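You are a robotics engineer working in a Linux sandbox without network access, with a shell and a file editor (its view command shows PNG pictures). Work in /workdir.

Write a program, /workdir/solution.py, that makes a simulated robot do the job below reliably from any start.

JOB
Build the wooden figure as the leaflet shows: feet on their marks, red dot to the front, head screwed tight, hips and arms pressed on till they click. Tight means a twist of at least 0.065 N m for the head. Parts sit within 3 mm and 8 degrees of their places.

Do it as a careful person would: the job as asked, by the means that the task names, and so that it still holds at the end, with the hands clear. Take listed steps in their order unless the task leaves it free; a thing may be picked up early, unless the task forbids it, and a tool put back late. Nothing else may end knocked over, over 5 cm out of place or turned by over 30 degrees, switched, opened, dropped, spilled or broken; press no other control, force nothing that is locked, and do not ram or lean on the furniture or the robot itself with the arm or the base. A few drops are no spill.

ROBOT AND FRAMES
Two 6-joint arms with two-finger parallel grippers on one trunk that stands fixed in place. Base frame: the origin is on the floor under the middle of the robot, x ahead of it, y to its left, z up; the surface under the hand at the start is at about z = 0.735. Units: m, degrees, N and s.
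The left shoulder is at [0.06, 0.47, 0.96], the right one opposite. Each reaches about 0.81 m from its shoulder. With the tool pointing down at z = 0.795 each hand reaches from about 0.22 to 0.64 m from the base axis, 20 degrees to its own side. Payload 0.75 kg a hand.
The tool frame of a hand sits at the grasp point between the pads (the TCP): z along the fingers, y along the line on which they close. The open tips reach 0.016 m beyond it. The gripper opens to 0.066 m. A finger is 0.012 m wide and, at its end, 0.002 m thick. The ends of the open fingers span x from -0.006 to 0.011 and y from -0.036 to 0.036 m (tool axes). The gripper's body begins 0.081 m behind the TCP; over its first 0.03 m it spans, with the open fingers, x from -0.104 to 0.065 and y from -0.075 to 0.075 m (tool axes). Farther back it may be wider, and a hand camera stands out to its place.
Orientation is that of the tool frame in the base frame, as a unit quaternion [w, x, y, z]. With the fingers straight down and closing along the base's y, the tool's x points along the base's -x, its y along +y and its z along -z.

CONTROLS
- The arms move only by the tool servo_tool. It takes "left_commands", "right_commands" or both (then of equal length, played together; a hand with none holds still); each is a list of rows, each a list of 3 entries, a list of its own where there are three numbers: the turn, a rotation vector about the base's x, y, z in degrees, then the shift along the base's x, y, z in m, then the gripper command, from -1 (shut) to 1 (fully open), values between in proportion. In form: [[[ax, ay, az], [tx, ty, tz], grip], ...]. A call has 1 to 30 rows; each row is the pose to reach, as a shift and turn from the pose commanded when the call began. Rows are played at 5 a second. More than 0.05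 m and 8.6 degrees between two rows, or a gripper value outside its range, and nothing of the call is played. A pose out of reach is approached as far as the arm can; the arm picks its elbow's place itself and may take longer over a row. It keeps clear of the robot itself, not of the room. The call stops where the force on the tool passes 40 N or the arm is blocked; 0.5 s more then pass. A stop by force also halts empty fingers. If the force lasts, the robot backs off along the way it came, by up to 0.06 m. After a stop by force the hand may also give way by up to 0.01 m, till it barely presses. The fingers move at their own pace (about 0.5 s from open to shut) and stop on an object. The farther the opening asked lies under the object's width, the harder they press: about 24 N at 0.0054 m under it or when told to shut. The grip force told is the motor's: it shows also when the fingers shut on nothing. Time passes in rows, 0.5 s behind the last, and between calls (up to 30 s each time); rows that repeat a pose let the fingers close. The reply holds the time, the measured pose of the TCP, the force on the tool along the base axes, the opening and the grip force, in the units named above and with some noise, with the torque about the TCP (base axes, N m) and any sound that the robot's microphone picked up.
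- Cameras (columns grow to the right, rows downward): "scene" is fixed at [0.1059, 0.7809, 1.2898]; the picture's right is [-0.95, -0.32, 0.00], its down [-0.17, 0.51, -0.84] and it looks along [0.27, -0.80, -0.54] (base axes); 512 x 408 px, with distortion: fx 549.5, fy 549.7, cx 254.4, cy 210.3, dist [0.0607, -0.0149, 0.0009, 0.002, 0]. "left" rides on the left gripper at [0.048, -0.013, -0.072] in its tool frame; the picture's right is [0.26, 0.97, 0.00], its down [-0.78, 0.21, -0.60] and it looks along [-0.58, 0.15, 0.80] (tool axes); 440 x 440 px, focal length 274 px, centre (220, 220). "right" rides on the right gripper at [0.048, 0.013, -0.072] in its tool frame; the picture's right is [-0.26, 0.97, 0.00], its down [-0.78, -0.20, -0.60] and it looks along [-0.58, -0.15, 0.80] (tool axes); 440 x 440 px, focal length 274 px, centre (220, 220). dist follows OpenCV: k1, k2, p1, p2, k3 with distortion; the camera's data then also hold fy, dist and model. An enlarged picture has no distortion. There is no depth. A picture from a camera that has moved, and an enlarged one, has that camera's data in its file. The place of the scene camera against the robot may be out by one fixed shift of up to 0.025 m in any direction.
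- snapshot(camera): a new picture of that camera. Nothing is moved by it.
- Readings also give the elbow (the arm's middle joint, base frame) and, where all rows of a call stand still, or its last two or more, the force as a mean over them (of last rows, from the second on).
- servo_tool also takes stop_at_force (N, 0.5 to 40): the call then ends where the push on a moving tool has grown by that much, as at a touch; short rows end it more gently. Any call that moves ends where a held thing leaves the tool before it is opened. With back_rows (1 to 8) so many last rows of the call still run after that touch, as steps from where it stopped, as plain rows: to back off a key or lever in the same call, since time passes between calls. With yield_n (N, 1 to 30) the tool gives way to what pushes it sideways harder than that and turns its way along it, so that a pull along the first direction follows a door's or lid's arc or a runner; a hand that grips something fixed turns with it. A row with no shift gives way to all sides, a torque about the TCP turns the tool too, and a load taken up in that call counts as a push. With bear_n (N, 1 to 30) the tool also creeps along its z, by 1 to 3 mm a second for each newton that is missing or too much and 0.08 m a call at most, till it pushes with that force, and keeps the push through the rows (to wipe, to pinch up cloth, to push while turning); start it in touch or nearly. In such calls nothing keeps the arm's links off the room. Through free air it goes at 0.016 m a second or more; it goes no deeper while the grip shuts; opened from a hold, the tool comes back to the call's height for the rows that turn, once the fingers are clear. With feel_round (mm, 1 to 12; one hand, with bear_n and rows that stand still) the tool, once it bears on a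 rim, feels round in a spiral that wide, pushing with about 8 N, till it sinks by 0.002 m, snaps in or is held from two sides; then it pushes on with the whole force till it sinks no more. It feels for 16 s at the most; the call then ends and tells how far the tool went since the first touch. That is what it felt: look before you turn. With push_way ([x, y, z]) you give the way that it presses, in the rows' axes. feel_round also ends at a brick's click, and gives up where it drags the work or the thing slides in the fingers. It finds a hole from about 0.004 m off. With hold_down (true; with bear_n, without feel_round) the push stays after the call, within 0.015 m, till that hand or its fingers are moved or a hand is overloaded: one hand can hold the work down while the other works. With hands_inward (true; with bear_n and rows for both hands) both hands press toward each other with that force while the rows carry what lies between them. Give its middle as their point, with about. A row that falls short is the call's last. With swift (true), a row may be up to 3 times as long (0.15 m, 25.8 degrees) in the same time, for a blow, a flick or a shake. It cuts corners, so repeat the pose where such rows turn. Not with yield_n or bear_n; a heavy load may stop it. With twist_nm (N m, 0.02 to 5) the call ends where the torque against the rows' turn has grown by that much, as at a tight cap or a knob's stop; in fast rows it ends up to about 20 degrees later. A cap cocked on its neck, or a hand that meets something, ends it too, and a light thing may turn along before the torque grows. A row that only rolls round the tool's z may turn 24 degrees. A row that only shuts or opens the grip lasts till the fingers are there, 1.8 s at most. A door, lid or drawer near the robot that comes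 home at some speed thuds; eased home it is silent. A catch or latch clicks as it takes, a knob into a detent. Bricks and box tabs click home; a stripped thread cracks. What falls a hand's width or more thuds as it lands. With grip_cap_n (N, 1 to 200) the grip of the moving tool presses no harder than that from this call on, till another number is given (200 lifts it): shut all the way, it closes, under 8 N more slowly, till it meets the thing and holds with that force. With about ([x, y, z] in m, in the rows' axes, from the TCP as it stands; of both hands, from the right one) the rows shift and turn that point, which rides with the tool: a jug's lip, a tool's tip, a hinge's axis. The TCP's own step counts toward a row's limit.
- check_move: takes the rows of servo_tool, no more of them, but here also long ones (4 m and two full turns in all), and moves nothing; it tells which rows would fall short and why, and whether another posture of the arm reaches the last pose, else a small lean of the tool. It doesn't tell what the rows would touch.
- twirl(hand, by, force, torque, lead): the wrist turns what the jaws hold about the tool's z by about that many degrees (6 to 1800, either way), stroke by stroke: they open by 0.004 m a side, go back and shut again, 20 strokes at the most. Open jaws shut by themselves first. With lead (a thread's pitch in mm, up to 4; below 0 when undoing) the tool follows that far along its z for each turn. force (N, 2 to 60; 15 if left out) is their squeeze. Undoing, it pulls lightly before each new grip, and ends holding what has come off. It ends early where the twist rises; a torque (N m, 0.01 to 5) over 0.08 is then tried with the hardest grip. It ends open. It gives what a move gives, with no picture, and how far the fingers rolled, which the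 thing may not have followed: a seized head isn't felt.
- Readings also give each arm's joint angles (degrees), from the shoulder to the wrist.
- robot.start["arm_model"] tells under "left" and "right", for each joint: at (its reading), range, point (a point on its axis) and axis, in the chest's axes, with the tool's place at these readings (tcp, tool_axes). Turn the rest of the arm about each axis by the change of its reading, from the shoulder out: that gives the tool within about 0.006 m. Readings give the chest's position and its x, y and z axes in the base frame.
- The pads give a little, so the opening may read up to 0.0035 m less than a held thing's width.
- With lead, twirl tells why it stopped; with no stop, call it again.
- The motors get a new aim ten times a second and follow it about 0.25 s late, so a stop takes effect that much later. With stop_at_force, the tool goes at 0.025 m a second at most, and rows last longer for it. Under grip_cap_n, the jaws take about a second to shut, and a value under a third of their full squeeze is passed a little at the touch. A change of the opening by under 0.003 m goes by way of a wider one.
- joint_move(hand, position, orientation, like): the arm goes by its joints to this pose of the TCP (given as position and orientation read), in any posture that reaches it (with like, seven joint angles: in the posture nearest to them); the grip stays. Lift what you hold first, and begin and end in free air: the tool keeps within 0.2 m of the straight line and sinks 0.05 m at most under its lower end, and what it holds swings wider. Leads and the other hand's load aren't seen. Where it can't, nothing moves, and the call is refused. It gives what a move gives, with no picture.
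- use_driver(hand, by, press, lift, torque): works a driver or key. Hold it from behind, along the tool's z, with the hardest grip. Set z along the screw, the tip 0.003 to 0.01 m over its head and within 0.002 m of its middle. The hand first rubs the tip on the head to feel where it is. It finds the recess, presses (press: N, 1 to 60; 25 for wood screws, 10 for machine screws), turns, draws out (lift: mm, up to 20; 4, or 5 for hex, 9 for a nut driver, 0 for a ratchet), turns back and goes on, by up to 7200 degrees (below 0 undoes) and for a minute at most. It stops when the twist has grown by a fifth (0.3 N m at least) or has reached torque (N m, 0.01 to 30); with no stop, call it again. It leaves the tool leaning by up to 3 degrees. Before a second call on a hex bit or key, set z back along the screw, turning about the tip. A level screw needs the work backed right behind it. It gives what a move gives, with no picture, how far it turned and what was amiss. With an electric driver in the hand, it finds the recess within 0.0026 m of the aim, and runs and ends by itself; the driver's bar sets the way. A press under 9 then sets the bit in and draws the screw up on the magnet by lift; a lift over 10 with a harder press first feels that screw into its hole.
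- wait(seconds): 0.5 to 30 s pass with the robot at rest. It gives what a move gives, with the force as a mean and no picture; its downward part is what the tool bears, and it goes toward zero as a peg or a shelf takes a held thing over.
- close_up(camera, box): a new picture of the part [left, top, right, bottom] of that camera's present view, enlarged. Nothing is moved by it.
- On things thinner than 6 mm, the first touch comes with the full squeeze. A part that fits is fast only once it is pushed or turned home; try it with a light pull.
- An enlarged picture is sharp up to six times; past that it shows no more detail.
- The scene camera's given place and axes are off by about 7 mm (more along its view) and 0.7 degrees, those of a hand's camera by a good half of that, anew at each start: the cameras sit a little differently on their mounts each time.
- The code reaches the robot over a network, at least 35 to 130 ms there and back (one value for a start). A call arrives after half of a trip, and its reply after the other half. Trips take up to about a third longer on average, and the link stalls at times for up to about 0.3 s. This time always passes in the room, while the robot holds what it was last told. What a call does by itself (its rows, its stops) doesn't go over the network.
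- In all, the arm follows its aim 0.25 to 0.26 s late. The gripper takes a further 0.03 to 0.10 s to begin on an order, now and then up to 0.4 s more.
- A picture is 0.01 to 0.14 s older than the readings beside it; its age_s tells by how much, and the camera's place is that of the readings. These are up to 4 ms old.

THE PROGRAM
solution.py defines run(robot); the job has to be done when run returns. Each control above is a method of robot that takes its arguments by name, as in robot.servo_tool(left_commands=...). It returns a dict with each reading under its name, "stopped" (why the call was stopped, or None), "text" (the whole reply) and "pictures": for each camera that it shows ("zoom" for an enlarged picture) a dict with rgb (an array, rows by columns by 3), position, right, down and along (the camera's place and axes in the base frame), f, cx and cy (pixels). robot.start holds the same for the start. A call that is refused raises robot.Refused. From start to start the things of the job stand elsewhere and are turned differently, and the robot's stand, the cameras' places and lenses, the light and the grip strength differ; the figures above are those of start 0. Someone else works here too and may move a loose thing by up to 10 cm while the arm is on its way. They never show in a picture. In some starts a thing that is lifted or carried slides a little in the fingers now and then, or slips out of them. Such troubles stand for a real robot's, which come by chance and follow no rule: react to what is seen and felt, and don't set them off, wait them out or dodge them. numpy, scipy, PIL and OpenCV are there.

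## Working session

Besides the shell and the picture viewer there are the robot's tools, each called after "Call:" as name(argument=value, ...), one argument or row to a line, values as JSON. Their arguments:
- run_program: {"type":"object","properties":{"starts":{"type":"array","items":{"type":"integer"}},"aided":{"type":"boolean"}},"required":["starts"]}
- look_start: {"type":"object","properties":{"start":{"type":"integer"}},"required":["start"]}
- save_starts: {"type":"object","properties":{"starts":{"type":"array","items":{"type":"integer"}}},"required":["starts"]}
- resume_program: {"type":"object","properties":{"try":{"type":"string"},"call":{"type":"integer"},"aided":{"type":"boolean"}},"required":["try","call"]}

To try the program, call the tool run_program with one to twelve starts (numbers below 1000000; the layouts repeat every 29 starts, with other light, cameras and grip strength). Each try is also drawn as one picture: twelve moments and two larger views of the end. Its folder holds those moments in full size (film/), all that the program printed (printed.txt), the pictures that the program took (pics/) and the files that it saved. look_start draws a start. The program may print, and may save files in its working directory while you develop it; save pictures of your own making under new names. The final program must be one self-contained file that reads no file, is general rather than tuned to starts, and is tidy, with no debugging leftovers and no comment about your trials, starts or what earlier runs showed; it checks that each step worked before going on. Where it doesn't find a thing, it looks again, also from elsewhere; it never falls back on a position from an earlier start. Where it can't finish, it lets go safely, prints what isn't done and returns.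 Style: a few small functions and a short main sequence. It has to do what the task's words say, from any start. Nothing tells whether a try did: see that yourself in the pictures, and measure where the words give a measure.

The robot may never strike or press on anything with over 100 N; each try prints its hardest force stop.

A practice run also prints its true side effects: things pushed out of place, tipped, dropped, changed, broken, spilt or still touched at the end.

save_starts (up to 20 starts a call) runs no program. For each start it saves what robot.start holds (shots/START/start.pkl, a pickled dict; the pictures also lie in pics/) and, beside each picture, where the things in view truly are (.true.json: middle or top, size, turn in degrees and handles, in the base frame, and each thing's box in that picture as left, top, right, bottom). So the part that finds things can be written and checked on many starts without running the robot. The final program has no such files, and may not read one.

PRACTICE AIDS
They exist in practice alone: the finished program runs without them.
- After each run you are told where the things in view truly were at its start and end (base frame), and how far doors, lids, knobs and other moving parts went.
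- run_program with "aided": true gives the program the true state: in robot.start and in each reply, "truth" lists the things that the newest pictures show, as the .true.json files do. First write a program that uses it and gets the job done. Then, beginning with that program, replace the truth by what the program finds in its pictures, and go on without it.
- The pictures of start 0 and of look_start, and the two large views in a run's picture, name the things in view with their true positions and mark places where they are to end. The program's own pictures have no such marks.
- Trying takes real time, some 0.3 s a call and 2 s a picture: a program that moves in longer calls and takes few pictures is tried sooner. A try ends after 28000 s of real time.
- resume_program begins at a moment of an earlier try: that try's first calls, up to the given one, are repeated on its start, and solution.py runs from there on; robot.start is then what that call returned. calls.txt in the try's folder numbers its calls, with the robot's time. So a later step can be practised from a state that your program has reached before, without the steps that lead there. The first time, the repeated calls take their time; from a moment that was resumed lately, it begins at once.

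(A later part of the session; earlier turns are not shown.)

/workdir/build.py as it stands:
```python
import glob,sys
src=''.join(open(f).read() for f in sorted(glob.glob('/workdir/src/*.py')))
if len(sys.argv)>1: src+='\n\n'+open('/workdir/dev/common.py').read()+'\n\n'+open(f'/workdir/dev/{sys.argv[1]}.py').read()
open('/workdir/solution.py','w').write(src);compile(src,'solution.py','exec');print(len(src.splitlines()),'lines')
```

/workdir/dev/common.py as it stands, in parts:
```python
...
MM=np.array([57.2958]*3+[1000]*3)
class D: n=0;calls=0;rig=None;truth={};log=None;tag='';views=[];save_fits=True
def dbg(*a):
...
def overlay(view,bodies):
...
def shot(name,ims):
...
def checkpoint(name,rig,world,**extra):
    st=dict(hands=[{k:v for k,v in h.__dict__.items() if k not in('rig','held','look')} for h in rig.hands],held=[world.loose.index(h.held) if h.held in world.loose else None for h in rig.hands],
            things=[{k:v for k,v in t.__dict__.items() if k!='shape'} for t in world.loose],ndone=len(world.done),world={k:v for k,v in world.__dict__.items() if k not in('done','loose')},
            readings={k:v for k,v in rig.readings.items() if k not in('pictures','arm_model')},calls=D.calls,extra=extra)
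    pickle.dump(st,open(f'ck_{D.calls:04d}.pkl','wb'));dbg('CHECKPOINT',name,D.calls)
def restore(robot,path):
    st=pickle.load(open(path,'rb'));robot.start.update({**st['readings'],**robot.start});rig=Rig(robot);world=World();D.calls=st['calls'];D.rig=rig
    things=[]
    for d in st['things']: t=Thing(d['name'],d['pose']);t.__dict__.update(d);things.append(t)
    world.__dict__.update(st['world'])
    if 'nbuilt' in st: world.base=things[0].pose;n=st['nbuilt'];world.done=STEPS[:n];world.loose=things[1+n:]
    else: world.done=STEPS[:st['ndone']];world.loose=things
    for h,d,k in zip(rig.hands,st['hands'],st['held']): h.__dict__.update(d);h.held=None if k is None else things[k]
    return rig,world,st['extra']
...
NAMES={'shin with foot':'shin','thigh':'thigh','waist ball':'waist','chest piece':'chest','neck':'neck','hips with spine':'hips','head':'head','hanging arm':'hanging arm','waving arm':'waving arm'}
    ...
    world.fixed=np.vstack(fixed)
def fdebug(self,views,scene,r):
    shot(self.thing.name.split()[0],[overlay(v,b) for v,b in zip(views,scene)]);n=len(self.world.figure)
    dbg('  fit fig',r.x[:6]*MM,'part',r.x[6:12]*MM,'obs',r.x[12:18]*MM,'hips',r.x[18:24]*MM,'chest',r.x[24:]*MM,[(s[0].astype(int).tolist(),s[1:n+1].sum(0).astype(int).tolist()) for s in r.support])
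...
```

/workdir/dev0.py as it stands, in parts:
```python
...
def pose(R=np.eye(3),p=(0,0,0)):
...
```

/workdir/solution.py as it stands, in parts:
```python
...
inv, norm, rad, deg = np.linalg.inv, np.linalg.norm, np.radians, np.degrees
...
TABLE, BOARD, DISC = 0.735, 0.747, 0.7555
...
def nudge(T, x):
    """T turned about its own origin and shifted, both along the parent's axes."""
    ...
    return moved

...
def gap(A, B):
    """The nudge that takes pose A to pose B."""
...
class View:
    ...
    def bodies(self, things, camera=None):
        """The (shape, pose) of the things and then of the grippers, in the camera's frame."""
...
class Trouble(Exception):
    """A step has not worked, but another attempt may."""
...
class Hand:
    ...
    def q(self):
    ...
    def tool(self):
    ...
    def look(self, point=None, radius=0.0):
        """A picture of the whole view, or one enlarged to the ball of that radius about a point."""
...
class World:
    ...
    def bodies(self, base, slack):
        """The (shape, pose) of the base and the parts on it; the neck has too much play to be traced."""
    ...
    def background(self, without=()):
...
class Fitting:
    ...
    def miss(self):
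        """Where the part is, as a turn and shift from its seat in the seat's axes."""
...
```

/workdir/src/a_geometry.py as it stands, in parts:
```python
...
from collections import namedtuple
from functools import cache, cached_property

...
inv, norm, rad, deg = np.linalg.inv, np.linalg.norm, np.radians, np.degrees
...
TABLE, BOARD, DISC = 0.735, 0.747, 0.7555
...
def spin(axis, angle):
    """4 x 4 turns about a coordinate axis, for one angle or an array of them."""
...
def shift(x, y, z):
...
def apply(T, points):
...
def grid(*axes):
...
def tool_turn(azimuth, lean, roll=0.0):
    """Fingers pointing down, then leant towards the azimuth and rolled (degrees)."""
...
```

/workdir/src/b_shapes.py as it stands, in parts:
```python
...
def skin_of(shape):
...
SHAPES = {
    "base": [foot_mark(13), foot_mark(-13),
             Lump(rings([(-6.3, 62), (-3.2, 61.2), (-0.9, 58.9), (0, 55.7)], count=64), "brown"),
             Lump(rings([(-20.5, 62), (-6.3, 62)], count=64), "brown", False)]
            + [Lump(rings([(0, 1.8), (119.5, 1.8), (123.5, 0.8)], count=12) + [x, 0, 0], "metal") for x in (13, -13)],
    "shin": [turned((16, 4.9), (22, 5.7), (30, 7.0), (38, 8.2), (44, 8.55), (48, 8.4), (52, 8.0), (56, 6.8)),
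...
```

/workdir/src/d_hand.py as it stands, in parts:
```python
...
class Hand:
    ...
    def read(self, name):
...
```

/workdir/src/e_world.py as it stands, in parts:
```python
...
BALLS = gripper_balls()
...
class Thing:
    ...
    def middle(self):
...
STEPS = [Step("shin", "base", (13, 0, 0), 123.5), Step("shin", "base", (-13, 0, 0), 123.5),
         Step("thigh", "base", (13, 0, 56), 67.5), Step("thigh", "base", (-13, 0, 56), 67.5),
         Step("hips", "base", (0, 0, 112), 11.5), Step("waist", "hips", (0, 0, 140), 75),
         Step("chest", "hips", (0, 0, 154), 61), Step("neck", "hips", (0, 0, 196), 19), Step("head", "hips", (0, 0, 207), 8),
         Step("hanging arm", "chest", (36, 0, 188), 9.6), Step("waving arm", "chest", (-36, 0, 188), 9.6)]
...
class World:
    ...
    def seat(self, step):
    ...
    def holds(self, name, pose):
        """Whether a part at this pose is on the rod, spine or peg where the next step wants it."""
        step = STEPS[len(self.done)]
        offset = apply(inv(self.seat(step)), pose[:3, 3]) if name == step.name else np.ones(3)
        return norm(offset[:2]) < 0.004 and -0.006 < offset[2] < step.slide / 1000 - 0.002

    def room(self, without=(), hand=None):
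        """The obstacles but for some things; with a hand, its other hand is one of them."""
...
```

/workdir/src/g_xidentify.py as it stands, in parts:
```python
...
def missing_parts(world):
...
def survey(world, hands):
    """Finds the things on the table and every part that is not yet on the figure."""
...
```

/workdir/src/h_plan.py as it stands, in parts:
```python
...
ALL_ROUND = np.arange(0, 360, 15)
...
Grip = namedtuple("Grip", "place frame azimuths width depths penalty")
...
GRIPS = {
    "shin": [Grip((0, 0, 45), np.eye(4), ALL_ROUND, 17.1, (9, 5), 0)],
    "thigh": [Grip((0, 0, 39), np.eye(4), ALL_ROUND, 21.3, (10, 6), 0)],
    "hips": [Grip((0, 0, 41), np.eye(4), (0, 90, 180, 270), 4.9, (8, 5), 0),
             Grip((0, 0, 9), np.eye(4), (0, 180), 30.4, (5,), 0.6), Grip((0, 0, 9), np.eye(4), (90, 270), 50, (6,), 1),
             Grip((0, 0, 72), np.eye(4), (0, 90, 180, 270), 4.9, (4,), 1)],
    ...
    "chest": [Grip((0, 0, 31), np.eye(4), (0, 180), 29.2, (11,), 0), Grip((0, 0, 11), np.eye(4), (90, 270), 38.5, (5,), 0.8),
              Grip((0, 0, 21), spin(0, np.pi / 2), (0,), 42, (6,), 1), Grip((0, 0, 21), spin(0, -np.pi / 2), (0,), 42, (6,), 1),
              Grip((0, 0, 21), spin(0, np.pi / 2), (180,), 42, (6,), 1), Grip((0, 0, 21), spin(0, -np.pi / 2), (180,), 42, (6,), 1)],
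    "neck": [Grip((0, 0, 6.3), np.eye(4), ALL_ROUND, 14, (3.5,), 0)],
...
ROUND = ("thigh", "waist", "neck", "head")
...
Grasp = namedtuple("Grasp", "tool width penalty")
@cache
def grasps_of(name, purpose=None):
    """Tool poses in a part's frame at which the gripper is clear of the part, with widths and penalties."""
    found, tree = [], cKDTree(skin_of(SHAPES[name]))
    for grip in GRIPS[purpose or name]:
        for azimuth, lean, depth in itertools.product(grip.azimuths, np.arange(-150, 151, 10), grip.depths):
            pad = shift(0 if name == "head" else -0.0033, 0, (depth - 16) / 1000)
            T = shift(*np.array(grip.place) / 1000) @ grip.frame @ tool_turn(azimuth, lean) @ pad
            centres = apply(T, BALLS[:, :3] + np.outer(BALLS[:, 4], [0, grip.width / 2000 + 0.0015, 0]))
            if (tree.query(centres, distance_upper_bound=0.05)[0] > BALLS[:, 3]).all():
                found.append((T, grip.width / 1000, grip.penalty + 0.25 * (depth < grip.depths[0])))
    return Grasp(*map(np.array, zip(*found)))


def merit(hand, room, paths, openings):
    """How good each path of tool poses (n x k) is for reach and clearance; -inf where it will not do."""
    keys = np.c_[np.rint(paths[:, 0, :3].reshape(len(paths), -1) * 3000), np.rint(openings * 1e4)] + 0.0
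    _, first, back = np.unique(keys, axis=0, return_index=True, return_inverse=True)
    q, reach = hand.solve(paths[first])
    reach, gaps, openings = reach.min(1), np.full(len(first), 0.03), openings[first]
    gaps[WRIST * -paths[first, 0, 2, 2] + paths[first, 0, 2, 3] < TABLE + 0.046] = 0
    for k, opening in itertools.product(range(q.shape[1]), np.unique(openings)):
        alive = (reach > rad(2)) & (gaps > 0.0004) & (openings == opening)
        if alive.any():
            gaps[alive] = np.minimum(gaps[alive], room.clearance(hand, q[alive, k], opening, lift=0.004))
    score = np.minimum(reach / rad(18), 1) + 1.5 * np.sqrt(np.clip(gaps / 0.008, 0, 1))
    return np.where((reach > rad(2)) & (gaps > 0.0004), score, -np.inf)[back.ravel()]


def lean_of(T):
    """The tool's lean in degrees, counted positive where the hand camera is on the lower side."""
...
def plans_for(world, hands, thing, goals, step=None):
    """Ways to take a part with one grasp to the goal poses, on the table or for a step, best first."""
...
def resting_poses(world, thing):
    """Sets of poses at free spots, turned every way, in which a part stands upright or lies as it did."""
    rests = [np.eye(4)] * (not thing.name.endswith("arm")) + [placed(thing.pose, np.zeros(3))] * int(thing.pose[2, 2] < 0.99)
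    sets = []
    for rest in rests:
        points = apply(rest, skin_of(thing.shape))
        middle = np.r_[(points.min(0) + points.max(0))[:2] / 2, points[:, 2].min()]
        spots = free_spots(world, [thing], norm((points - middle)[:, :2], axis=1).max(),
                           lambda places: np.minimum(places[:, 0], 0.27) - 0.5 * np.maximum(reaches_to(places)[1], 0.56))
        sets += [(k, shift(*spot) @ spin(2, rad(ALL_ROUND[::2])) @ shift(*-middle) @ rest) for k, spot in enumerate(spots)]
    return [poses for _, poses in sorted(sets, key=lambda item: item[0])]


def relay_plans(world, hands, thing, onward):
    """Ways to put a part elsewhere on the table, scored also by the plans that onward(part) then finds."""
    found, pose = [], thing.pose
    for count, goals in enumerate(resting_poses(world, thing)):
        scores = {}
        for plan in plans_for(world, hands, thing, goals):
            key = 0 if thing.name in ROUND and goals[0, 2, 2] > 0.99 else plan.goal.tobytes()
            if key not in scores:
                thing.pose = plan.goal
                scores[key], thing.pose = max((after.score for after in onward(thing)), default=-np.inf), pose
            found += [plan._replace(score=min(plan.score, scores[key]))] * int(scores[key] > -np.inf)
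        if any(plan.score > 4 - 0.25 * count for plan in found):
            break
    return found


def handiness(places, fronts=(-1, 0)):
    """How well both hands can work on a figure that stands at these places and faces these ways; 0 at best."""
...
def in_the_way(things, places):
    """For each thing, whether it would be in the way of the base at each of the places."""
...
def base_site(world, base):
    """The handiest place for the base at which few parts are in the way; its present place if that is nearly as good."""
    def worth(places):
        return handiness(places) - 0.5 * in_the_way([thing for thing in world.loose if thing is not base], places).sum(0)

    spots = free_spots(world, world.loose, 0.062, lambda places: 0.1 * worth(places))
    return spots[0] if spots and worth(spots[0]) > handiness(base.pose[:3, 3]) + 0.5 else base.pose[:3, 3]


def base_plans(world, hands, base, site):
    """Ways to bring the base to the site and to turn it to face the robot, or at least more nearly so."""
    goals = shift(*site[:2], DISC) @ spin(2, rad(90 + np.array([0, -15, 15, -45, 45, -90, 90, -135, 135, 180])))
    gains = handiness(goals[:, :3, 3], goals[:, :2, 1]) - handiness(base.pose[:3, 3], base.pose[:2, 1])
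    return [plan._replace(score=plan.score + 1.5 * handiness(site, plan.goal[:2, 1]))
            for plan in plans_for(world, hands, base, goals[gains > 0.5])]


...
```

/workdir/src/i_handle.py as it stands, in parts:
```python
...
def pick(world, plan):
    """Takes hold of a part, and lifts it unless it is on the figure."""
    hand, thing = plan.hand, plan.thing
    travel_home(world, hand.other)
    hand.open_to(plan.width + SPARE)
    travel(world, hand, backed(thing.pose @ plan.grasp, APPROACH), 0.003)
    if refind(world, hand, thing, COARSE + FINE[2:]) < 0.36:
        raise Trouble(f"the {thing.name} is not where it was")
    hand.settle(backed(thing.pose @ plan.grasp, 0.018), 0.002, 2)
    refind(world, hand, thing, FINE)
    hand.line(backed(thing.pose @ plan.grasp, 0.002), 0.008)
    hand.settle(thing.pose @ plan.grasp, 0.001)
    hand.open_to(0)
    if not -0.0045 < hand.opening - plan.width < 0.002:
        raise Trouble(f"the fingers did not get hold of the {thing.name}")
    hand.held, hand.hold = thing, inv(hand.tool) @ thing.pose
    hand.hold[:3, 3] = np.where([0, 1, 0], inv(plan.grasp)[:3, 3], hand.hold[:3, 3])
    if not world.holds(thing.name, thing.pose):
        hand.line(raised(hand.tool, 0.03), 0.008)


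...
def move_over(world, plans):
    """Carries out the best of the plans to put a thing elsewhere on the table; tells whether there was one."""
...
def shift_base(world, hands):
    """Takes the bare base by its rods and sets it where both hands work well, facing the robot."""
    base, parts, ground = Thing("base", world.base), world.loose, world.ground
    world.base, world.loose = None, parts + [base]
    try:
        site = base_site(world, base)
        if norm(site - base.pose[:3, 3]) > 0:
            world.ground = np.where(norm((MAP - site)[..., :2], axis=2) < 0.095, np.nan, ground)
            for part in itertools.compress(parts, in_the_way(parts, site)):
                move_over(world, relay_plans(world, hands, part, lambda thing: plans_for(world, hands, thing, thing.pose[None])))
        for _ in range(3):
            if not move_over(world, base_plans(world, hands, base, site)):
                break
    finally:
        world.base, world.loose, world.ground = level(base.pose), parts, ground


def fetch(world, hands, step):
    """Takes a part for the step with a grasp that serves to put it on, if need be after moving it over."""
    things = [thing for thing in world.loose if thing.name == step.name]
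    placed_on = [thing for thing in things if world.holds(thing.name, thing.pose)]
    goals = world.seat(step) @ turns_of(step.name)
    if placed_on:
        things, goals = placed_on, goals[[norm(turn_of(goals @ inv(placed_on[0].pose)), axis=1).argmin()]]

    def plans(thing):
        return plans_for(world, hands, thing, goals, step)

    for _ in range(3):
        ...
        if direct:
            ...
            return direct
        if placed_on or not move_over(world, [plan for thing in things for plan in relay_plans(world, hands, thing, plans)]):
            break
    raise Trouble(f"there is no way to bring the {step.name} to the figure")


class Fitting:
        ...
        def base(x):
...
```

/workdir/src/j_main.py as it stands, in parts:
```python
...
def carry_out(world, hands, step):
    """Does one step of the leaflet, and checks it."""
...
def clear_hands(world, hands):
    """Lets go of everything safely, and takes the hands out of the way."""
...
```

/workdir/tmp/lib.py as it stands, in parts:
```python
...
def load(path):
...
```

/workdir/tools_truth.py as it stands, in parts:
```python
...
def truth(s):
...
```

```bash
cd /workdir; python3 - <<'EOF'
def sub(path,a,b,n=1):
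    s=open(path).read();assert s.count(a)>=1,(path,a);open(path,'w').write(s.replace(a,b) if n==0 else s.replace(a,b,n))
s=open('src/h_plan.py').read()
i,j=s.index('@cache\ndef grasps_of'),s.index('def merit')
s=s[:i]+'''@cache
def grasps_of(name, purpose=None):
    """Tool poses in a part's frame at which the gripper is clear of the part, with widths and penalties."""
    found, tree = [], cKDTree(skin_of(SHAPES[name]))
    skews = [] if name in (*ROUND, "shin", "base") or purpose else [spin(axis, rad(a)) for axis in (0, 2) for a in (-20, 20)]
    for grip in GRIPS[purpose or name]:
        azimuth, lean = grid(grip.azimuths, np.arange(-150, 151, 10))
        square = shift(*np.array(grip.place) / 1000) @ grip.frame @ tool_turn(azimuth, lean)
        variants = [(square, depth, grip.penalty + 0.25 * k) for k, depth in enumerate(grip.depths)]
        variants += [(square[lean % 20 == 10] @ skew, grip.depths[-1], 1.3) for skew in skews]
        for turns, depth, penalty in variants:
            tools = turns @ shift(0 if name == "head" else -0.0033, 0, (depth - 16) / 1000)
            centres = apply(tools, BALLS[:, :3] + np.outer(BALLS[:, 4], [0, grip.width / 2000 + 0.0015, 0]))
            clear = (tree.query(centres, distance_upper_bound=0.047)[0] > BALLS[:, 3]).all(1)
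            found += [(T, grip.width / 1000, penalty) for T in tools[clear]]
    return Grasp(*map(np.array, zip(*found)))


'''+s[j:]
s=s.replace('''Grip((0, 0, 21), spin(0, np.pi / 2), (0,), 42, (6,), 1), Grip((0, 0, 21), spin(0, -np.pi / 2), (0,), 42, (6,), 1),
              Grip((0, 0, 21), spin(0, np.pi / 2), (180,), 42, (6,), 1), Grip((0, 0, 21), spin(0, -np.pi / 2), (180,), 42, (6,), 1)],''','''*(Grip((0, 0, 21), spin(0, rad(face)), (0, 180), 42, (6,), 1) for face in (-90, 90))],''')
s=s.replace('int(thing.pose[2, 2] < 0.99)','int(thing.pose[2, 2] < 0.45)')
s=s.replace('''def relay_plans(''','''def standing_plans(world, hands, thing):
    """Ways to take a part and to stand it upright, or lay an arm flat, at its own place."""
    upright = shift(*thing.middle[:2], TABLE) @ spin(2, rad(ALL_ROUND[::3]))
    return plans_for(world, hands, thing, thing.pose[None] if thing.name.endswith("arm") else upright)


def relay_plans(''')
s=s.replace('''        return handiness(places) - 0.5 * in_the_way([thing for thing in world.loose if thing is not base], places).sum(0)
''','''        crowd = in_the_way([thing for thing in world.loose if thing is not base], places).sum(0)
        return handiness(places) - 0.5 * crowd - 2 * norm((places - base.pose[:3, 3])[..., :2], axis=-1)
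''')
s=s.replace('worth(spots[0]) > handiness(base.pose[:3, 3]) + 0.5','worth(spots[0]) > handiness(base.pose[:3, 3]) + 0.4')
s=s.replace('goals[gains > 0.5]','goals[gains > 0.4]')
open('src/h_plan.py','w').write(s)
sub('src/i_handle.py','lambda thing: plans_for(world, hands, thing, thing.pose[None])))','partial(standing_plans, world, hands)))')
sub('src/i_handle.py','''        if placed_on or not move_over(world, [plan for thing in things for plan in relay_plans(world, hands, thing, plans)]):
            break
''','''        if placed_on or not any(move_over(world, relay_plans(world, hands, thing, onward))
                                for onward in (plans, partial(standing_plans, world, hands)) for thing in things):
            break
''')
sub('src/i_handle.py','''    for _ in range(3):
        direct''','''    for _ in range(4):
        direct''')
sub('src/i_handle.py','< hand.opening - plan.width < 0.002','< hand.opening - plan.width < 0.003')
sub('src/a_geometry.py','import cache, cached_property','import cache, cached_property, partial')
sub('src/e_world.py','''        step = STEPS[len(self.done)]
        offset = apply(inv(self.seat(step)), pose[:3, 3]) if name == step.name else np.ones(3)
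''','''        step = STEPS[len(self.done)]
        if self.base is None or name != step.name:
            return False
        offset = apply(inv(self.seat(step)), pose[:3, 3])
''')
EOF
(python3 tmp/dry.py $(seq 0 2 28) > tmp/d0.txt 2>&1 & python3 tmp/dry.py $(seq 1 2 28) > tmp/d1.txt 2>&1; wait); sort -n tmp/d0.txt tmp/d1.txt | sed -E 's/ (shi|thi|hip|wai|che|nec|hea|han|wav)[LR][345]\.[0-9]//g'
```

```text
0 28s n0.434 bas>L4.5(0.30,0.09,0 n0.449) hipR2.8 hea>R4.6
1 26s n0.488 bas>L4.7(0.32,0.07,0 n0.483) hea>R4.6 hanL2.8
2 31s n0.524 bas>L4.7(0.33,0.07,0 n0.486) hea>R4.7
3 49s n0.447 bas>L4.7(0.30,0.08,0 n0.460) shi>L1.8 - hea>R4.4
4 34s n0.590 che>R4.7 bas>L4.7(0.32,0.04,0 n0.503) shi>L3.2 hea>R4.7 hanL2.7
5 26s n0.423 bas>L4.2(0.30,0.10,0 n0.439) cheL1.4 hea>R4.3 hanL2.8 -
6 54s n0.507 bas>L4.6(0.35,0.06,0 n0.505) shi>L2.3 shiR2.3 hea>R4.8 hanL2.9
7 31s n0.536 bas>L4.0(0.37,0.08,0 n0.501) hea>R4.8
8 30s n0.549 bas>L4.1(0.37,0.08,0 n0.497) che>R4.7 hea>R4.7
9 27s n0.556 bas>L4.7(0.34,0.05,0 n0.504) hea>R4.7 hanL2.9
10 30s n0.404 bas>L4.1(0.30,0.11,0 n0.434) hea>R4.2
11 36s n0.543 wai>R4.6 bas>L4.7(0.34,0.05,0 n0.504) cheR2.4 hea>R4.7 han>L3.0
12 32s n0.499 bas>L4.7(0.35,0.06,0 n0.501) hip>R3.0 che>R3.0 hea>R4.7
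13 40s n0.626 shi>L4.8 che>L4.1 bas>L3.6(0.38,0.08,0 n0.505) che>R4.2 hea>R4.6 hanL2.8
14 27s n0.556 bas>L4.6(0.35,0.06,0 n0.505) hea>R4.8 hanL2.3
15 29s n0.579 bas>R4.7(0.34,-0.05,0 n0.503) shi>L4.7 hanL2.8
16 24s n0.499 bas>L3.9(0.38,0.08,0 n0.505) che>L3.5 hea>R4.7
17 35s n0.549 bas>L4.7(0.34,0.05,0 n0.504) shi>L4.2 hea>R4.7
18 33s n0.566 nec>L4.6 bas>L4.6(0.35,0.06,0 n0.505) hip>R2.3 che>R4.6 hea>R4.8
19 82s n0.559 bas>R4.7(0.34,-0.05,0 n0.503) shi>L3.8 shi>L4.2 shi>L4.2
20 24s n0.507 bas>L4.7(0.34,0.06,0 n0.494) hea>R4.8
21 22s n0.625 wav>L4.4 bas>L4.7(0.32,-0.04,0 n0.500) hanL2.3
22 24s n0.499 bas>L4.7(0.35,0.06,0 n0.501) hea>R4.8
23 24s n0.554 bas>R4.7(0.32,-0.07,0 n0.479)
24 23s n0.515 bas>R4.7(0.31,-0.03,0 n0.504)
25 33s n0.534 bas>L4.7(0.34,0.05,0 n0.504) !!chest: there is no way to bring the chest to the figure []!! hea>R4.7 han>L3.0
26 28s n0.498 bas>L4.7(0.32,0.07,0 n0.483) hea>R4.3
27 66s n0.562 shi>L4.8 bas>L4.7(0.31,0.05,0 n0.486) che>R4.7 hea>R4.7 han>L3.0
28 18s n0.538 bas>L4.7(0.32,-0.04,0 n0.505) hanL2.9 -
```

```bash
cd /workdir; sed -i 's/handiness(base.pose\[:3, 3\]) + 0.4 else/handiness(base.pose[:3, 3]) + 0.6 else/' src/h_plan.py; df -h /workdir | tail -1; free -m | head -2
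python3 - <<'EOF'
s=open('dev/common.py').read()
s=s[:s.index('def fdebug')]
s=s.replace("    if 'nbuilt' in st: world.base=things[0].pose;n=st['nbuilt'];world.done=STEPS[:n];world.loose=things[1+n:]\n    else: world.done","    world.done")
s=s.replace("readings={k:v for k,v in rig.readings.items() if k not in('pictures','arm_model')},calls=D.calls,extra=extra)","readings={k:v for k,v in rig.readings.items() if k not in('pictures','arm_model')},calls=D.calls,clicks=rig.clicks,extra=extra)")
s=s.replace("pickle.dump(st,open(f'ck_{D.calls:04d}.pkl','wb'))","pickle.dump(st,open(f'ck_{D.calls:04d}_{name}.pkl','wb'))")
s=s.replace("D.calls=st['calls'];D.rig=rig","D.calls=st['calls'];D.rig=rig;rig.clicks=st['clicks']")
s+='''def fdebug(): pass
def wrap_log(owner,name,fmt):
    f=getattr(owner,name) if owner else globals()[name]
    def g(*a,**k):
        r=f(*a,**k);s=fmt(r,*a,**k)
        if s: dbg(name,s)
        return r
    if owner: setattr(owner,name,g)
    else: globals()[name]=g
def on_figure():
    T=D.rig.readings.get('truth') or [];b=[t for t in T if t['name']=='figure base']
    if b: D.base=b[0]
    if not hasattr(D,'base'): return ''
    B=shift(*D.base['centre'][:2],DISC)@spin(2,rad(D.base['yaw']+180));o=[]
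    for t in T:
        p=apply(inv(B),np.array(t['centre']))*1e3
        if t['name'] in NAMES and norm(p[:2])<(90 if p[2]>60 else 40): o.append(f"{t['name'][:3]}({p[0]:.0f},{p[1]:.0f},{p[2]:.0f} y{(t.get('yaw',0)-D.base['yaw']+180)%360-180:.0f} t{t.get('tilt')})")
    return f"base{D.base['centre'][:2]} y{D.base['yaw']} "+' '.join(o)
def mlog(r,s,*a,**k):
    w,h=s.world,s.hand;things=[(s.thing.shape,h.tool@h.hold)]+w.bodies(w.base,w.slack)
    shot(s.thing.name.split()[0],[overlay(v,v.bodies(things,nudge(v.camera,s.bias*(n>0)))) for n,v in enumerate(s.views)])
    return f'{np.round(r,2)} miss {s.miss()*MM} hips {w.slack[:3]*57.3} chest {w.slack[6:9]*57.3}'
wrap_log(Fitting,'measure',mlog)
wrap_log(Fitting,'engage',lambda r,s:f'miss {s.miss()*MM}')
wrap_log(Fitting,'lower',lambda r,s,h:f'{h} miss {s.miss()*MM}')
wrap_log(Fitting,'check',lambda r,s:f'OK {s.step.name} miss {s.miss()*MM} TRUE {on_figure()}')
wrap_log(Hand,'roll',lambda r,h,a,s,**k:k and f'{deg(a):.0f} q6 {deg(h.q[5]):.0f} z {h.tool[2,3]:.4f} M {h.read("moment")}')
wrap_log(None,'set_down',lambda r,w,h,g:f'at {g[:3,3]} miss')
wrap_log(None,'pick',lambda r,w,p:f'{p.thing.name} width {p.hand.opening*1e3:.1f}/{p.width*1e3:.1f} hold err {gap(inv(p.grasp),p.hand.hold)*MM}')
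wrap_log(None,'best_of',lambda p,w,P:(f'{p.thing.name} {p.hand.side} score {p.score:.2f} at {p.thing.middle} lean {lean_of(p.thing.pose@p.grasp):.0f}->{lean_of(p.goal@p.grasp):.0f} goal {p.goal[:3,3]}' if p else f'none of {len(P)}'))
def flog(r,w,h,e=None):
    return w.base is not None and (f'{h.side} '+(f'{gap(w.base,r[0])*MM}' if r else 'NOT FOUND'))
wrap_log(None,'find_base',flog)
_refind=refind
def refind(world,hand,thing,reaches):
    p=thing.pose.copy();look=hand.look;V=[];hand.look=lambda *a:V.append(look(*a)) or V[-1]
    try: r=_refind(world,hand,thing,reaches)
    finally: del hand.look
    shot('find',[overlay(V[0],V[0].bodies([(thing.shape,thing.pose)]+world.background([thing])))]);dbg('refind',thing.name,round(r,2),gap(p,thing.pose)*MM);return r
def pack(V): return [(None,{k:x for k,x in v.__dict__.items() if k in('rgb','f','centre','size','camera','cast')},[T for _,T in v.fingers]+[inv(v.camera)@T for _,T in v.other_hand]) for v in V]
_map=map_table
def map_table(world,views): D.wide=views;return _map(world,views)
_adopt=adopt_parts
def adopt_parts(world,views,spots):
    before=[(t.name,t.pose) for t in world.loose];_adopt(world,views,spots);o=[]
    T=[t for t in D.truth.values() if t['name'] in NAMES]
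    for g in world.loose:
        t=min(T,key=lambda t:norm(t['centre'][:2]-g.middle[:2])) if T else None;tl=deg(np.arccos(np.clip(g.pose[2,2],-1,1)))
        if t and (NAMES[t['name']]!=g.name or norm(t['centre'][:2]-g.middle[:2])>.02 or abs(tl-t['tilt'])>3): o.append(f"{g.name} {tl:.0f} vs {t['name']} {t['tilt']}")
    dbg('adopt spots',len(spots),'missing',missing_parts(world),'odd',o)
    if not before or o or missing_parts(world): pickle.dump((pack(D.wide+views),list(D.truth.values()),world.base,len(world.done)),open(f'survey_{D.calls:04d}.pkl','wb'))
_init=Trouble.__init__
def tinit(self,*a):
    _init(self,*a);dbg('TROUBLE',*a,[f.name for f in traceback.extract_stack()[:-1] if f.filename.endswith('solution.py') and f.name not in('g','run','<genexpr>')][-5:],'TRUE',on_figure())
Trouble.__init__=tinit
def staged(name,label):
    f=globals()[name]
    def g(world,hands,*a):
        checkpoint(label(world),hands[0].rig,world);return f(world,hands,*a)
    globals()[name]=g
staged('carry_out',lambda w:f'step{len(w.done)}');staged('shift_base',lambda w:'shift');staged('survey',lambda w:'survey');staged('clear_hands',lambda w:'clear')
_build=build
def build(world,hands):
    stage,D.stage=getattr(D,'stage',None),None
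    try:
        if stage is None: return _build(world,hands)
        if stage=='clear': clear_hands(world,hands);return _build(world,hands)
        if stage=='survey': survey(world,hands)
        if stage in('survey','shift') and not world.done: shift_base(world,hands)
        for step in STEPS[len(world.done):]: carry_out(world,hands,step)
    except Trouble: raise
    except Exception: dbg('EXC',traceback.format_exc());raise
_run=run
def run(robot):
    global Rig,World
    if robot.start['time_s']>1:
        import glob
        for path in sorted(glob.glob('/workdir/runs/*/ck_*_*.pkl'),reverse=True):
            r=pickle.load(open(path,'rb'))['readings']
            if abs(r['time_s']-robot.start['time_s'])<3 and norm(np.r_[r['left_position'],r['right_position']]-np.r_[robot.start['left_position'],robot.start['right_position']])<0.002: break
        else: print('no checkpoint');return
        rig,world,_=restore(robot,path);D.stage=path.split('_')[-1][:-4];dbg('RESUME',path);Rig,World=(lambda r:rig),(lambda:world)
    _run(robot);dbg('END',on_figure())
'''
open('dev/common.py','w').write(s);open('dev/full.py','w').write('')
EOF
python3 build.py full
```

```text
/dev/vda        252G  2.8G   79G   4% /
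               total        used        free      shared  buff/cache   available
Mem:            3984         327        3466          13         415        3657
2090 lines
```

```bash
cd /workdir; ls; wc -l src/* dev/common.py solution.py
```

```text
__pycache__
bak
build.py
dev
dev0.py
kin.py
montage.py
pics
runs
shots
showlog.py
solution.py
src
start0
tmp
tools_truth.py
   140 src/a_geometry.py
   134 src/b_shapes.py
   239 src/c_vision.py
   165 src/d_hand.py
   216 src/e_world.py
   171 src/f_calibrate.py
   103 src/g_survey.py
   201 src/g_xidentify.py
   235 src/h_plan.py
   267 src/i_handle.py
    73 src/j_main.py
   142 dev/common.py
  2090 solution.py
  4176 total
```

```bash
cd /workdir; cat src/a_geometry.py src/b_shapes.py
```

```text
"""Builds the wooden figure with two soft arms, guided by the two hand cameras."""
import itertools
import re
from collections import namedtuple
from functools import cache, cached_property, partial

import cv2
import numpy as np
from scipy import ndimage
from scipy.optimize import least_squares
from scipy.spatial import ConvexHull, cKDTree
from scipy.spatial.transform import Rotation

cv2.setNumThreads(1)
RANDOM = np.random.default_rng(0)
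inv, norm, rad, deg = np.linalg.inv, np.linalg.norm, np.radians, np.degrees

# ---------------------------------------------------------------- geometry

TABLE, BOARD, DISC = 0.735, 0.747, 0.7555
UP = np.array([0.0, 0.0, 1.0])
SIDE = {"left": -1, "right": 1}
JOINT_LOW, JOINT_HIGH = rad([-175, -104, 2, -175, -105, -175]), rad([175, 70, 170, 175, 126, 175])
UPPER_ARM, FOREARM, WRIST = np.array([0.0595, 0.0, 0.3]), 0.3, 0.1997


def spin(axis, angle):
    """4 x 4 turns about a coordinate axis, for one angle or an array of them."""
    i, j = (axis + 1) % 3, (axis + 2) % 3
    T = np.zeros(np.shape(angle) + (4, 4))
    T[..., axis, axis] = T[..., 3, 3] = 1
    T[..., i, i] = T[..., j, j] = np.cos(angle)
    T[..., j, i] = np.sin(angle)
    T[..., i, j] = -T[..., j, i]
    return T


def shift(x, y, z):
    T = np.eye(4)
    T[:3, 3] = x, y, z
    return T


def placed(T, origins):
    """The turns of the poses T at other origins."""
    T = np.array(np.broadcast_to(T, np.broadcast_shapes(T.shape[:-2], np.shape(origins)[:-1]) + (4, 4)))
    T[..., :3, 3] = origins
    return T


def raised(T, height):
    return placed(T, T[..., :3, 3] + height * UP)


def twist(x):
    """The pose that a rotation vector and a shift stand for."""
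    T = shift(*x[3:6])
    T[:3, :3] = cv2.Rodrigues(np.array(x[:3], float))[0]
    return T


def turn_of(T):
    return Rotation.from_matrix(T[..., :3, :3]).as_rotvec()


def nudge(T, x):
    """T turned about its own origin and shifted, both along the parent's axes."""
    moved = twist(x) @ T
    moved[:3, 3] = T[:3, 3] + x[3:6]
    return moved


def backed(T, distance):
    """Tool poses drawn back along the fingers."""
    return T @ shift(0, 0, -distance)


def gap(A, B):
    """The nudge that takes pose A to pose B."""
    return np.r_[turn_of(B @ inv(A)), B[:3, 3] - A[:3, 3]]


def apply(T, points):
    return points @ np.swapaxes(T[..., :3, :3], -1, -2) + (T[..., None, :3, 3] if T.ndim > 2 else T[:3, 3])


def unit(v):
    return v / np.maximum(norm(v, axis=-1, keepdims=True), 1e-12)


def heading(v):
    return np.arctan2(v[1], v[0])


def wrap(angle):
    return (angle + np.pi) % (2 * np.pi) - np.pi


def grid(*axes):
    return np.array(list(itertools.product(*axes)), float).T


def tool_turn(azimuth, lean, roll=0.0):
    """Fingers pointing down, then leant towards the azimuth and rolled (degrees)."""
    return spin(2, rad(azimuth)) @ spin(1, rad(180 - lean)) @ spin(2, rad(roll))


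def shoulder(side):
    return np.array([0.06, -0.47 * SIDE[side], 0.96])


def links(side, q):
    """Poses of the elbow, the wrist and the tool at the joint angles q (... x 6)."""
    elbow = shift(*shoulder(side)) @ spin(2, q[..., 0]) @ spin(1, q[..., 1]) @ shift(*UPPER_ARM)
    wrist = elbow @ spin(1, q[..., 2]) @ shift(0, 0, FOREARM) @ spin(2, q[..., 3])
    return elbow, wrist, wrist @ spin(1, q[..., 4]) @ spin(2, q[..., 5]) @ shift(0, 0, WRIST)


def joints(side, T, offsets=0.0):
    """Joint angles for tool poses, and by how much they clear the limits (below 0: out of reach)."""
    w = T[..., :3, 3] - WRIST * T[..., :3, 2] - shoulder(side)
    upper, kink = norm(UPPER_ARM), np.arctan2(UPPER_ARM[0], UPPER_ARM[2])
    c = ((w * w).sum(-1) - upper**2 - FOREARM**2) / (2 * upper * FOREARM)
    bend = np.arccos(np.clip(c, -1, 1))
    yaw = np.arctan2(w[..., 1], w[..., 0])
    pitch = np.arctan2(np.hypot(w[..., 0], w[..., 1]), w[..., 2]) - kink
    pitch = pitch - np.arctan2(FOREARM * np.sin(bend), upper + FOREARM * np.cos(bend))
    M = spin(1, -pitch - bend - kink) @ spin(2, -yaw) @ T
    q = np.stack([yaw, pitch, bend + kink, np.arctan2(M[..., 1, 2], M[..., 0, 2]),
                  np.arccos(np.clip(M[..., 2, 2], -1, 1)), np.arctan2(M[..., 2, 1], -M[..., 2, 0])], -1) - offsets
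    room = np.minimum(q - JOINT_LOW, JOINT_HIGH - q).min(-1)
    return q, np.minimum(np.minimum(room, q[..., 4] - rad(10)), (0.985 - c) * 3)


def camera_mount(side):
    s = SIDE[side]
    u, _, v = np.linalg.svd([[-0.2558 * s, -0.7763, -0.5762], [0.9667, -0.2054 * s, -0.1525 * s], [0, -0.596, 0.803]])
    T = shift(0.0482, 0.0128 * s, -0.0726)
    T[:3, :3] = u @ v
    return T


# ---------------------------------------------------------------- shapes, as convex lumps (sizes in mm)

# An outline of a material is not traced where it lies over one of the materials listed with it.
MATERIALS = {"wood": ["wood"], "brown": ["wood", "metal", "brown"], "metal": ["wood", "metal"],
             "black": ["black", "wood"], "mark": ["wood", "metal"]}


class Lump:
    def __init__(self, points, kind="wood", traced=True):
        self.points, self.kind, self.traced = np.reshape(points, (-1, 3)) / 1000, kind, traced

    @cached_property
    def planes(self):
        return ConvexHull(self.points).equations

    @cached_property
    def skin(self):
        """Points about 2.5 mm apart all over the surface."""
        if self.kind == "mark":
            return self.points
        patches = []
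        for corners in self.points[ConvexHull(self.points).simplices]:
            n = int(np.ptp(corners, axis=0).max() / 0.002) + 2
            a, b = np.triu_indices(n)
            patches.append(np.c_[a, b - a, n - 1 - b] @ corners / (n - 1))
        return thinned(np.vstack(patches), 0.0025)


def thinned(points, spacing):
    """One point from each cell of a grid."""
    cells = np.rint(points / spacing).astype(np.int64) @ [1, 1 << 20, 1 << 40]
    return points[np.unique(cells, return_index=True)[1]]


def skin_of(shape):
    return np.vstack([lump.skin for lump in shape])


def rings(rows, power=2.0, count=24):
    """Superellipses with the rows (z, radius) or (z, half width, half depth)."""
    a = np.arange(count) * 2 * np.pi / count
    c, s = (np.sign(v) * abs(v) ** (2 / power) for v in (np.cos(a), np.sin(a)))
    return np.vstack([np.c_[row[1] * c, row[-1] * s, np.full(count, row[0])] for row in rows])


def ball(radius):
    return rings([(radius * np.sin(a), radius * np.cos(a)) for a in rad(np.arange(-80, 81, 20))], count=16)


def box(x, y, z):
    return np.array(list(itertools.product(x, y, z)), float)


def limb(points, x, z, angle):
    """Points laid from (x, z) along the direction that is turned by the angle from up towards x."""
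    return apply(shift(x, 0, z) @ spin(1, rad(angle)), points)


def turned(*rows):
    return Lump(rings(rows))


def arm_shape(*joints_xz):
    """An arm about the middle of its shoulder ball, from the (x, z) of its top, elbow, wrist and tip."""
    profiles = [[(0, 6.5), (0.12, 6.9), (0.3, 6.9), (0.6, 6.1), (0.88, 5.3)],
                [(0.1, 5.4), (0.3, 6.0), (0.55, 5.4), (0.93, 4.0)],
                [(0.1, 2.9, 3.6), (0.3, 4.2, 5.2), (0.5, 4.6, 5.6), (0.75, 4.0, 4.9), (1, 2.0, 2.5)]]
    lumps = [Lump(ball(8.8))]
    for (a, b), profile in zip(itertools.pairwise(np.array(joints_xz)), profiles):
        rows = [(row[0] * norm(b - a), *row[1:]) for row in profile]
        lumps.append(Lump(limb(rings(rows, count=16), *a, deg(np.arctan2(*(b - a))))))
    return lumps + [Lump(ball(r) + [x, 0, z]) for (x, z), r in zip(joints_xz[1:3], (5.4, 3.8))]


def foot_mark(x):
    a = np.arange(32) * np.pi / 16 + np.pi / 32
    return Lump(np.c_[x + 9.1 * np.cos(a), 8.55 * np.sin(a) + np.where(a < np.pi, 19.2, -1.0), 0 * a], "mark")


def board_shape(x, y, pegs):
    return [Lump(box((-x, x), (-y, y), (-12, 0)), "brown")] + [
        Lump(rings([(0, 2), (top, 2)], count=8) + [*place, 0], "metal") for *place, top in pegs]


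def finger_shape(s):
    tip = np.array([(-1.3, 0, 16), (8.9, 0, 16), (8.4, 1.7, 16), (-1.5, 1, 16),
                    (-16.8, 4.3, -26), (18.1, 4.8, -26), (16.2, 21.1, -26), (-17.3, 19.5, -26)])
    root = np.vstack([tip[4:], box((-30, 33), (3, 30), (-60, -45))])
    return [Lump(tip * [1, s, 1], "black"), Lump(root * [1, s, 1], "black", False)]


FINGERS = [finger_shape(1), finger_shape(-1)]
GRIPPER_BODY = [Lump(box((-30, 30), (-78, 78), (-125, -77)), "black", False),
                Lump(box((-104, -30), (-25, 25), (-135, -93)), "black", False),
                Lump(box((38, 66), (-28, 28), (-95, -68)), "black", False)]
LEAFLET = Lump(np.vstack([box((-2, 195), (-212, 212), (0,)), box((94, 99), (-212, 212), (267,))]))
BOARDS = [board_shape(75, 70, [(-50, -35, 12), (0, -34, 10), (-30, 42, 18)]),
          board_shape(47.5, 70, box((-28, 28), (-25.5, 42.5), (21,)))]
SHAPES = {
    "base": [foot_mark(13), foot_mark(-13),
             Lump(rings([(-6.3, 62), (-3.2, 61.2), (-0.9, 58.9), (0, 55.7)], count=64), "brown"),
             Lump(rings([(-20.5, 62), (-6.3, 62)], count=64), "brown", False)]
            + [Lump(rings([(0, 1.8), (119.5, 1.8), (123.5, 0.8)], count=12) + [x, 0, 0], "metal") for x in (13, -13)],
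    "shin": [turned((16, 4.9), (22, 5.7), (30, 7.0), (38, 8.2), (44, 8.55), (48, 8.4), (52, 8.0), (56, 6.8)),
             Lump(ball(5.7) + [0, 0, 12.2]),
             Lump(np.vstack([rings([(0, r), (7.5, r)], 2.6, 16) + [0, y, 0] for y, r in ((-1.7, 6.3), (19.4, 6.8))]))],
    "thigh": [turned((9, 7.1), (20, 8.6), (30, 9.8), (36, 10.5), (40, 10.7), (45, 9.8)),
              turned((0, 5.1), (2, 6.4), (4, 7), (6, 7), (8, 6.3), (9.5, 5)),
              turned((45, 7.5), (47, 8.35), (49, 8.75), (51, 8.75), (53, 8.25), (56, 6.35))],
    "hips": [Lump(rings([(0, 22.3, 13.4), (3, 24.1, 14.8), (8, 25.1, 15.3), (14, 23.6, 14.2), (20, 21.2, 12.8),
                         (28, 16.3, 10)], 2.45, 32)),
             Lump(box((-2.45, 2.45), (-2.45, 2.45), (28, 83)), "metal"),
             Lump(rings([(83, 1.7), (102.3, 1.7), (103, 1.1)], count=12), "metal")],
    "waist": [turned((0, 9.9), (2, 11), (4.5, 11.8), (7, 12.05), (9.5, 11.8), (12, 11), (14, 9.9))],
    "chest": [Lump(rings([(0, 15.9, 10.1), (10, 18.9, 11.7), (20, 21.6, 13.3), (28, 23.6, 14.4), (34, 24, 14.7),
                          (39, 22.3, 12.7), (42, 18, 10.3)], 2.5, 32))]
             + [Lump(box((20 * s, 39.6 * s), (-2.6, 2.6), (23.6, 25.4)), "metal") for s in (1, -1)]
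             + [Lump(box((34 * s, 38 * s), (-1.9, 1.9), (25.4, 35)), "metal") for s in (1, -1)],
    "neck": [turned((0, 6.1), (2, 6.75), (5.5, 7), (9, 6.75), (11, 6.1))],
    "head": [turned((0, 6.7), (3, 8.7), (7, 10.5), (12, 11.95), (17, 12.8), (21, 12.9), (25, 12.1), (28, 10.8),
                    (31, 8.5), (33, 5.2), (34, 1.8))],
    "hanging arm": arm_shape((9.3, -5.4), (20.9, -41.8), (25.8, -74.8), (27, -96.1)),
    "waving arm": arm_shape((-8, 0.7), (-44.1, 3.6), (-64.5, 30.7), (-75.1, 48.8)),
}


def untraced(shape):
    """The same shape as mere background, which hides outlines or blends with them."""
    return [Lump(lump.points * 1000, lump.kind, False) for lump in shape if lump.kind != "mark"]


BACKGROUND = {name: untraced(shape) for name, shape in SHAPES.items()}
```

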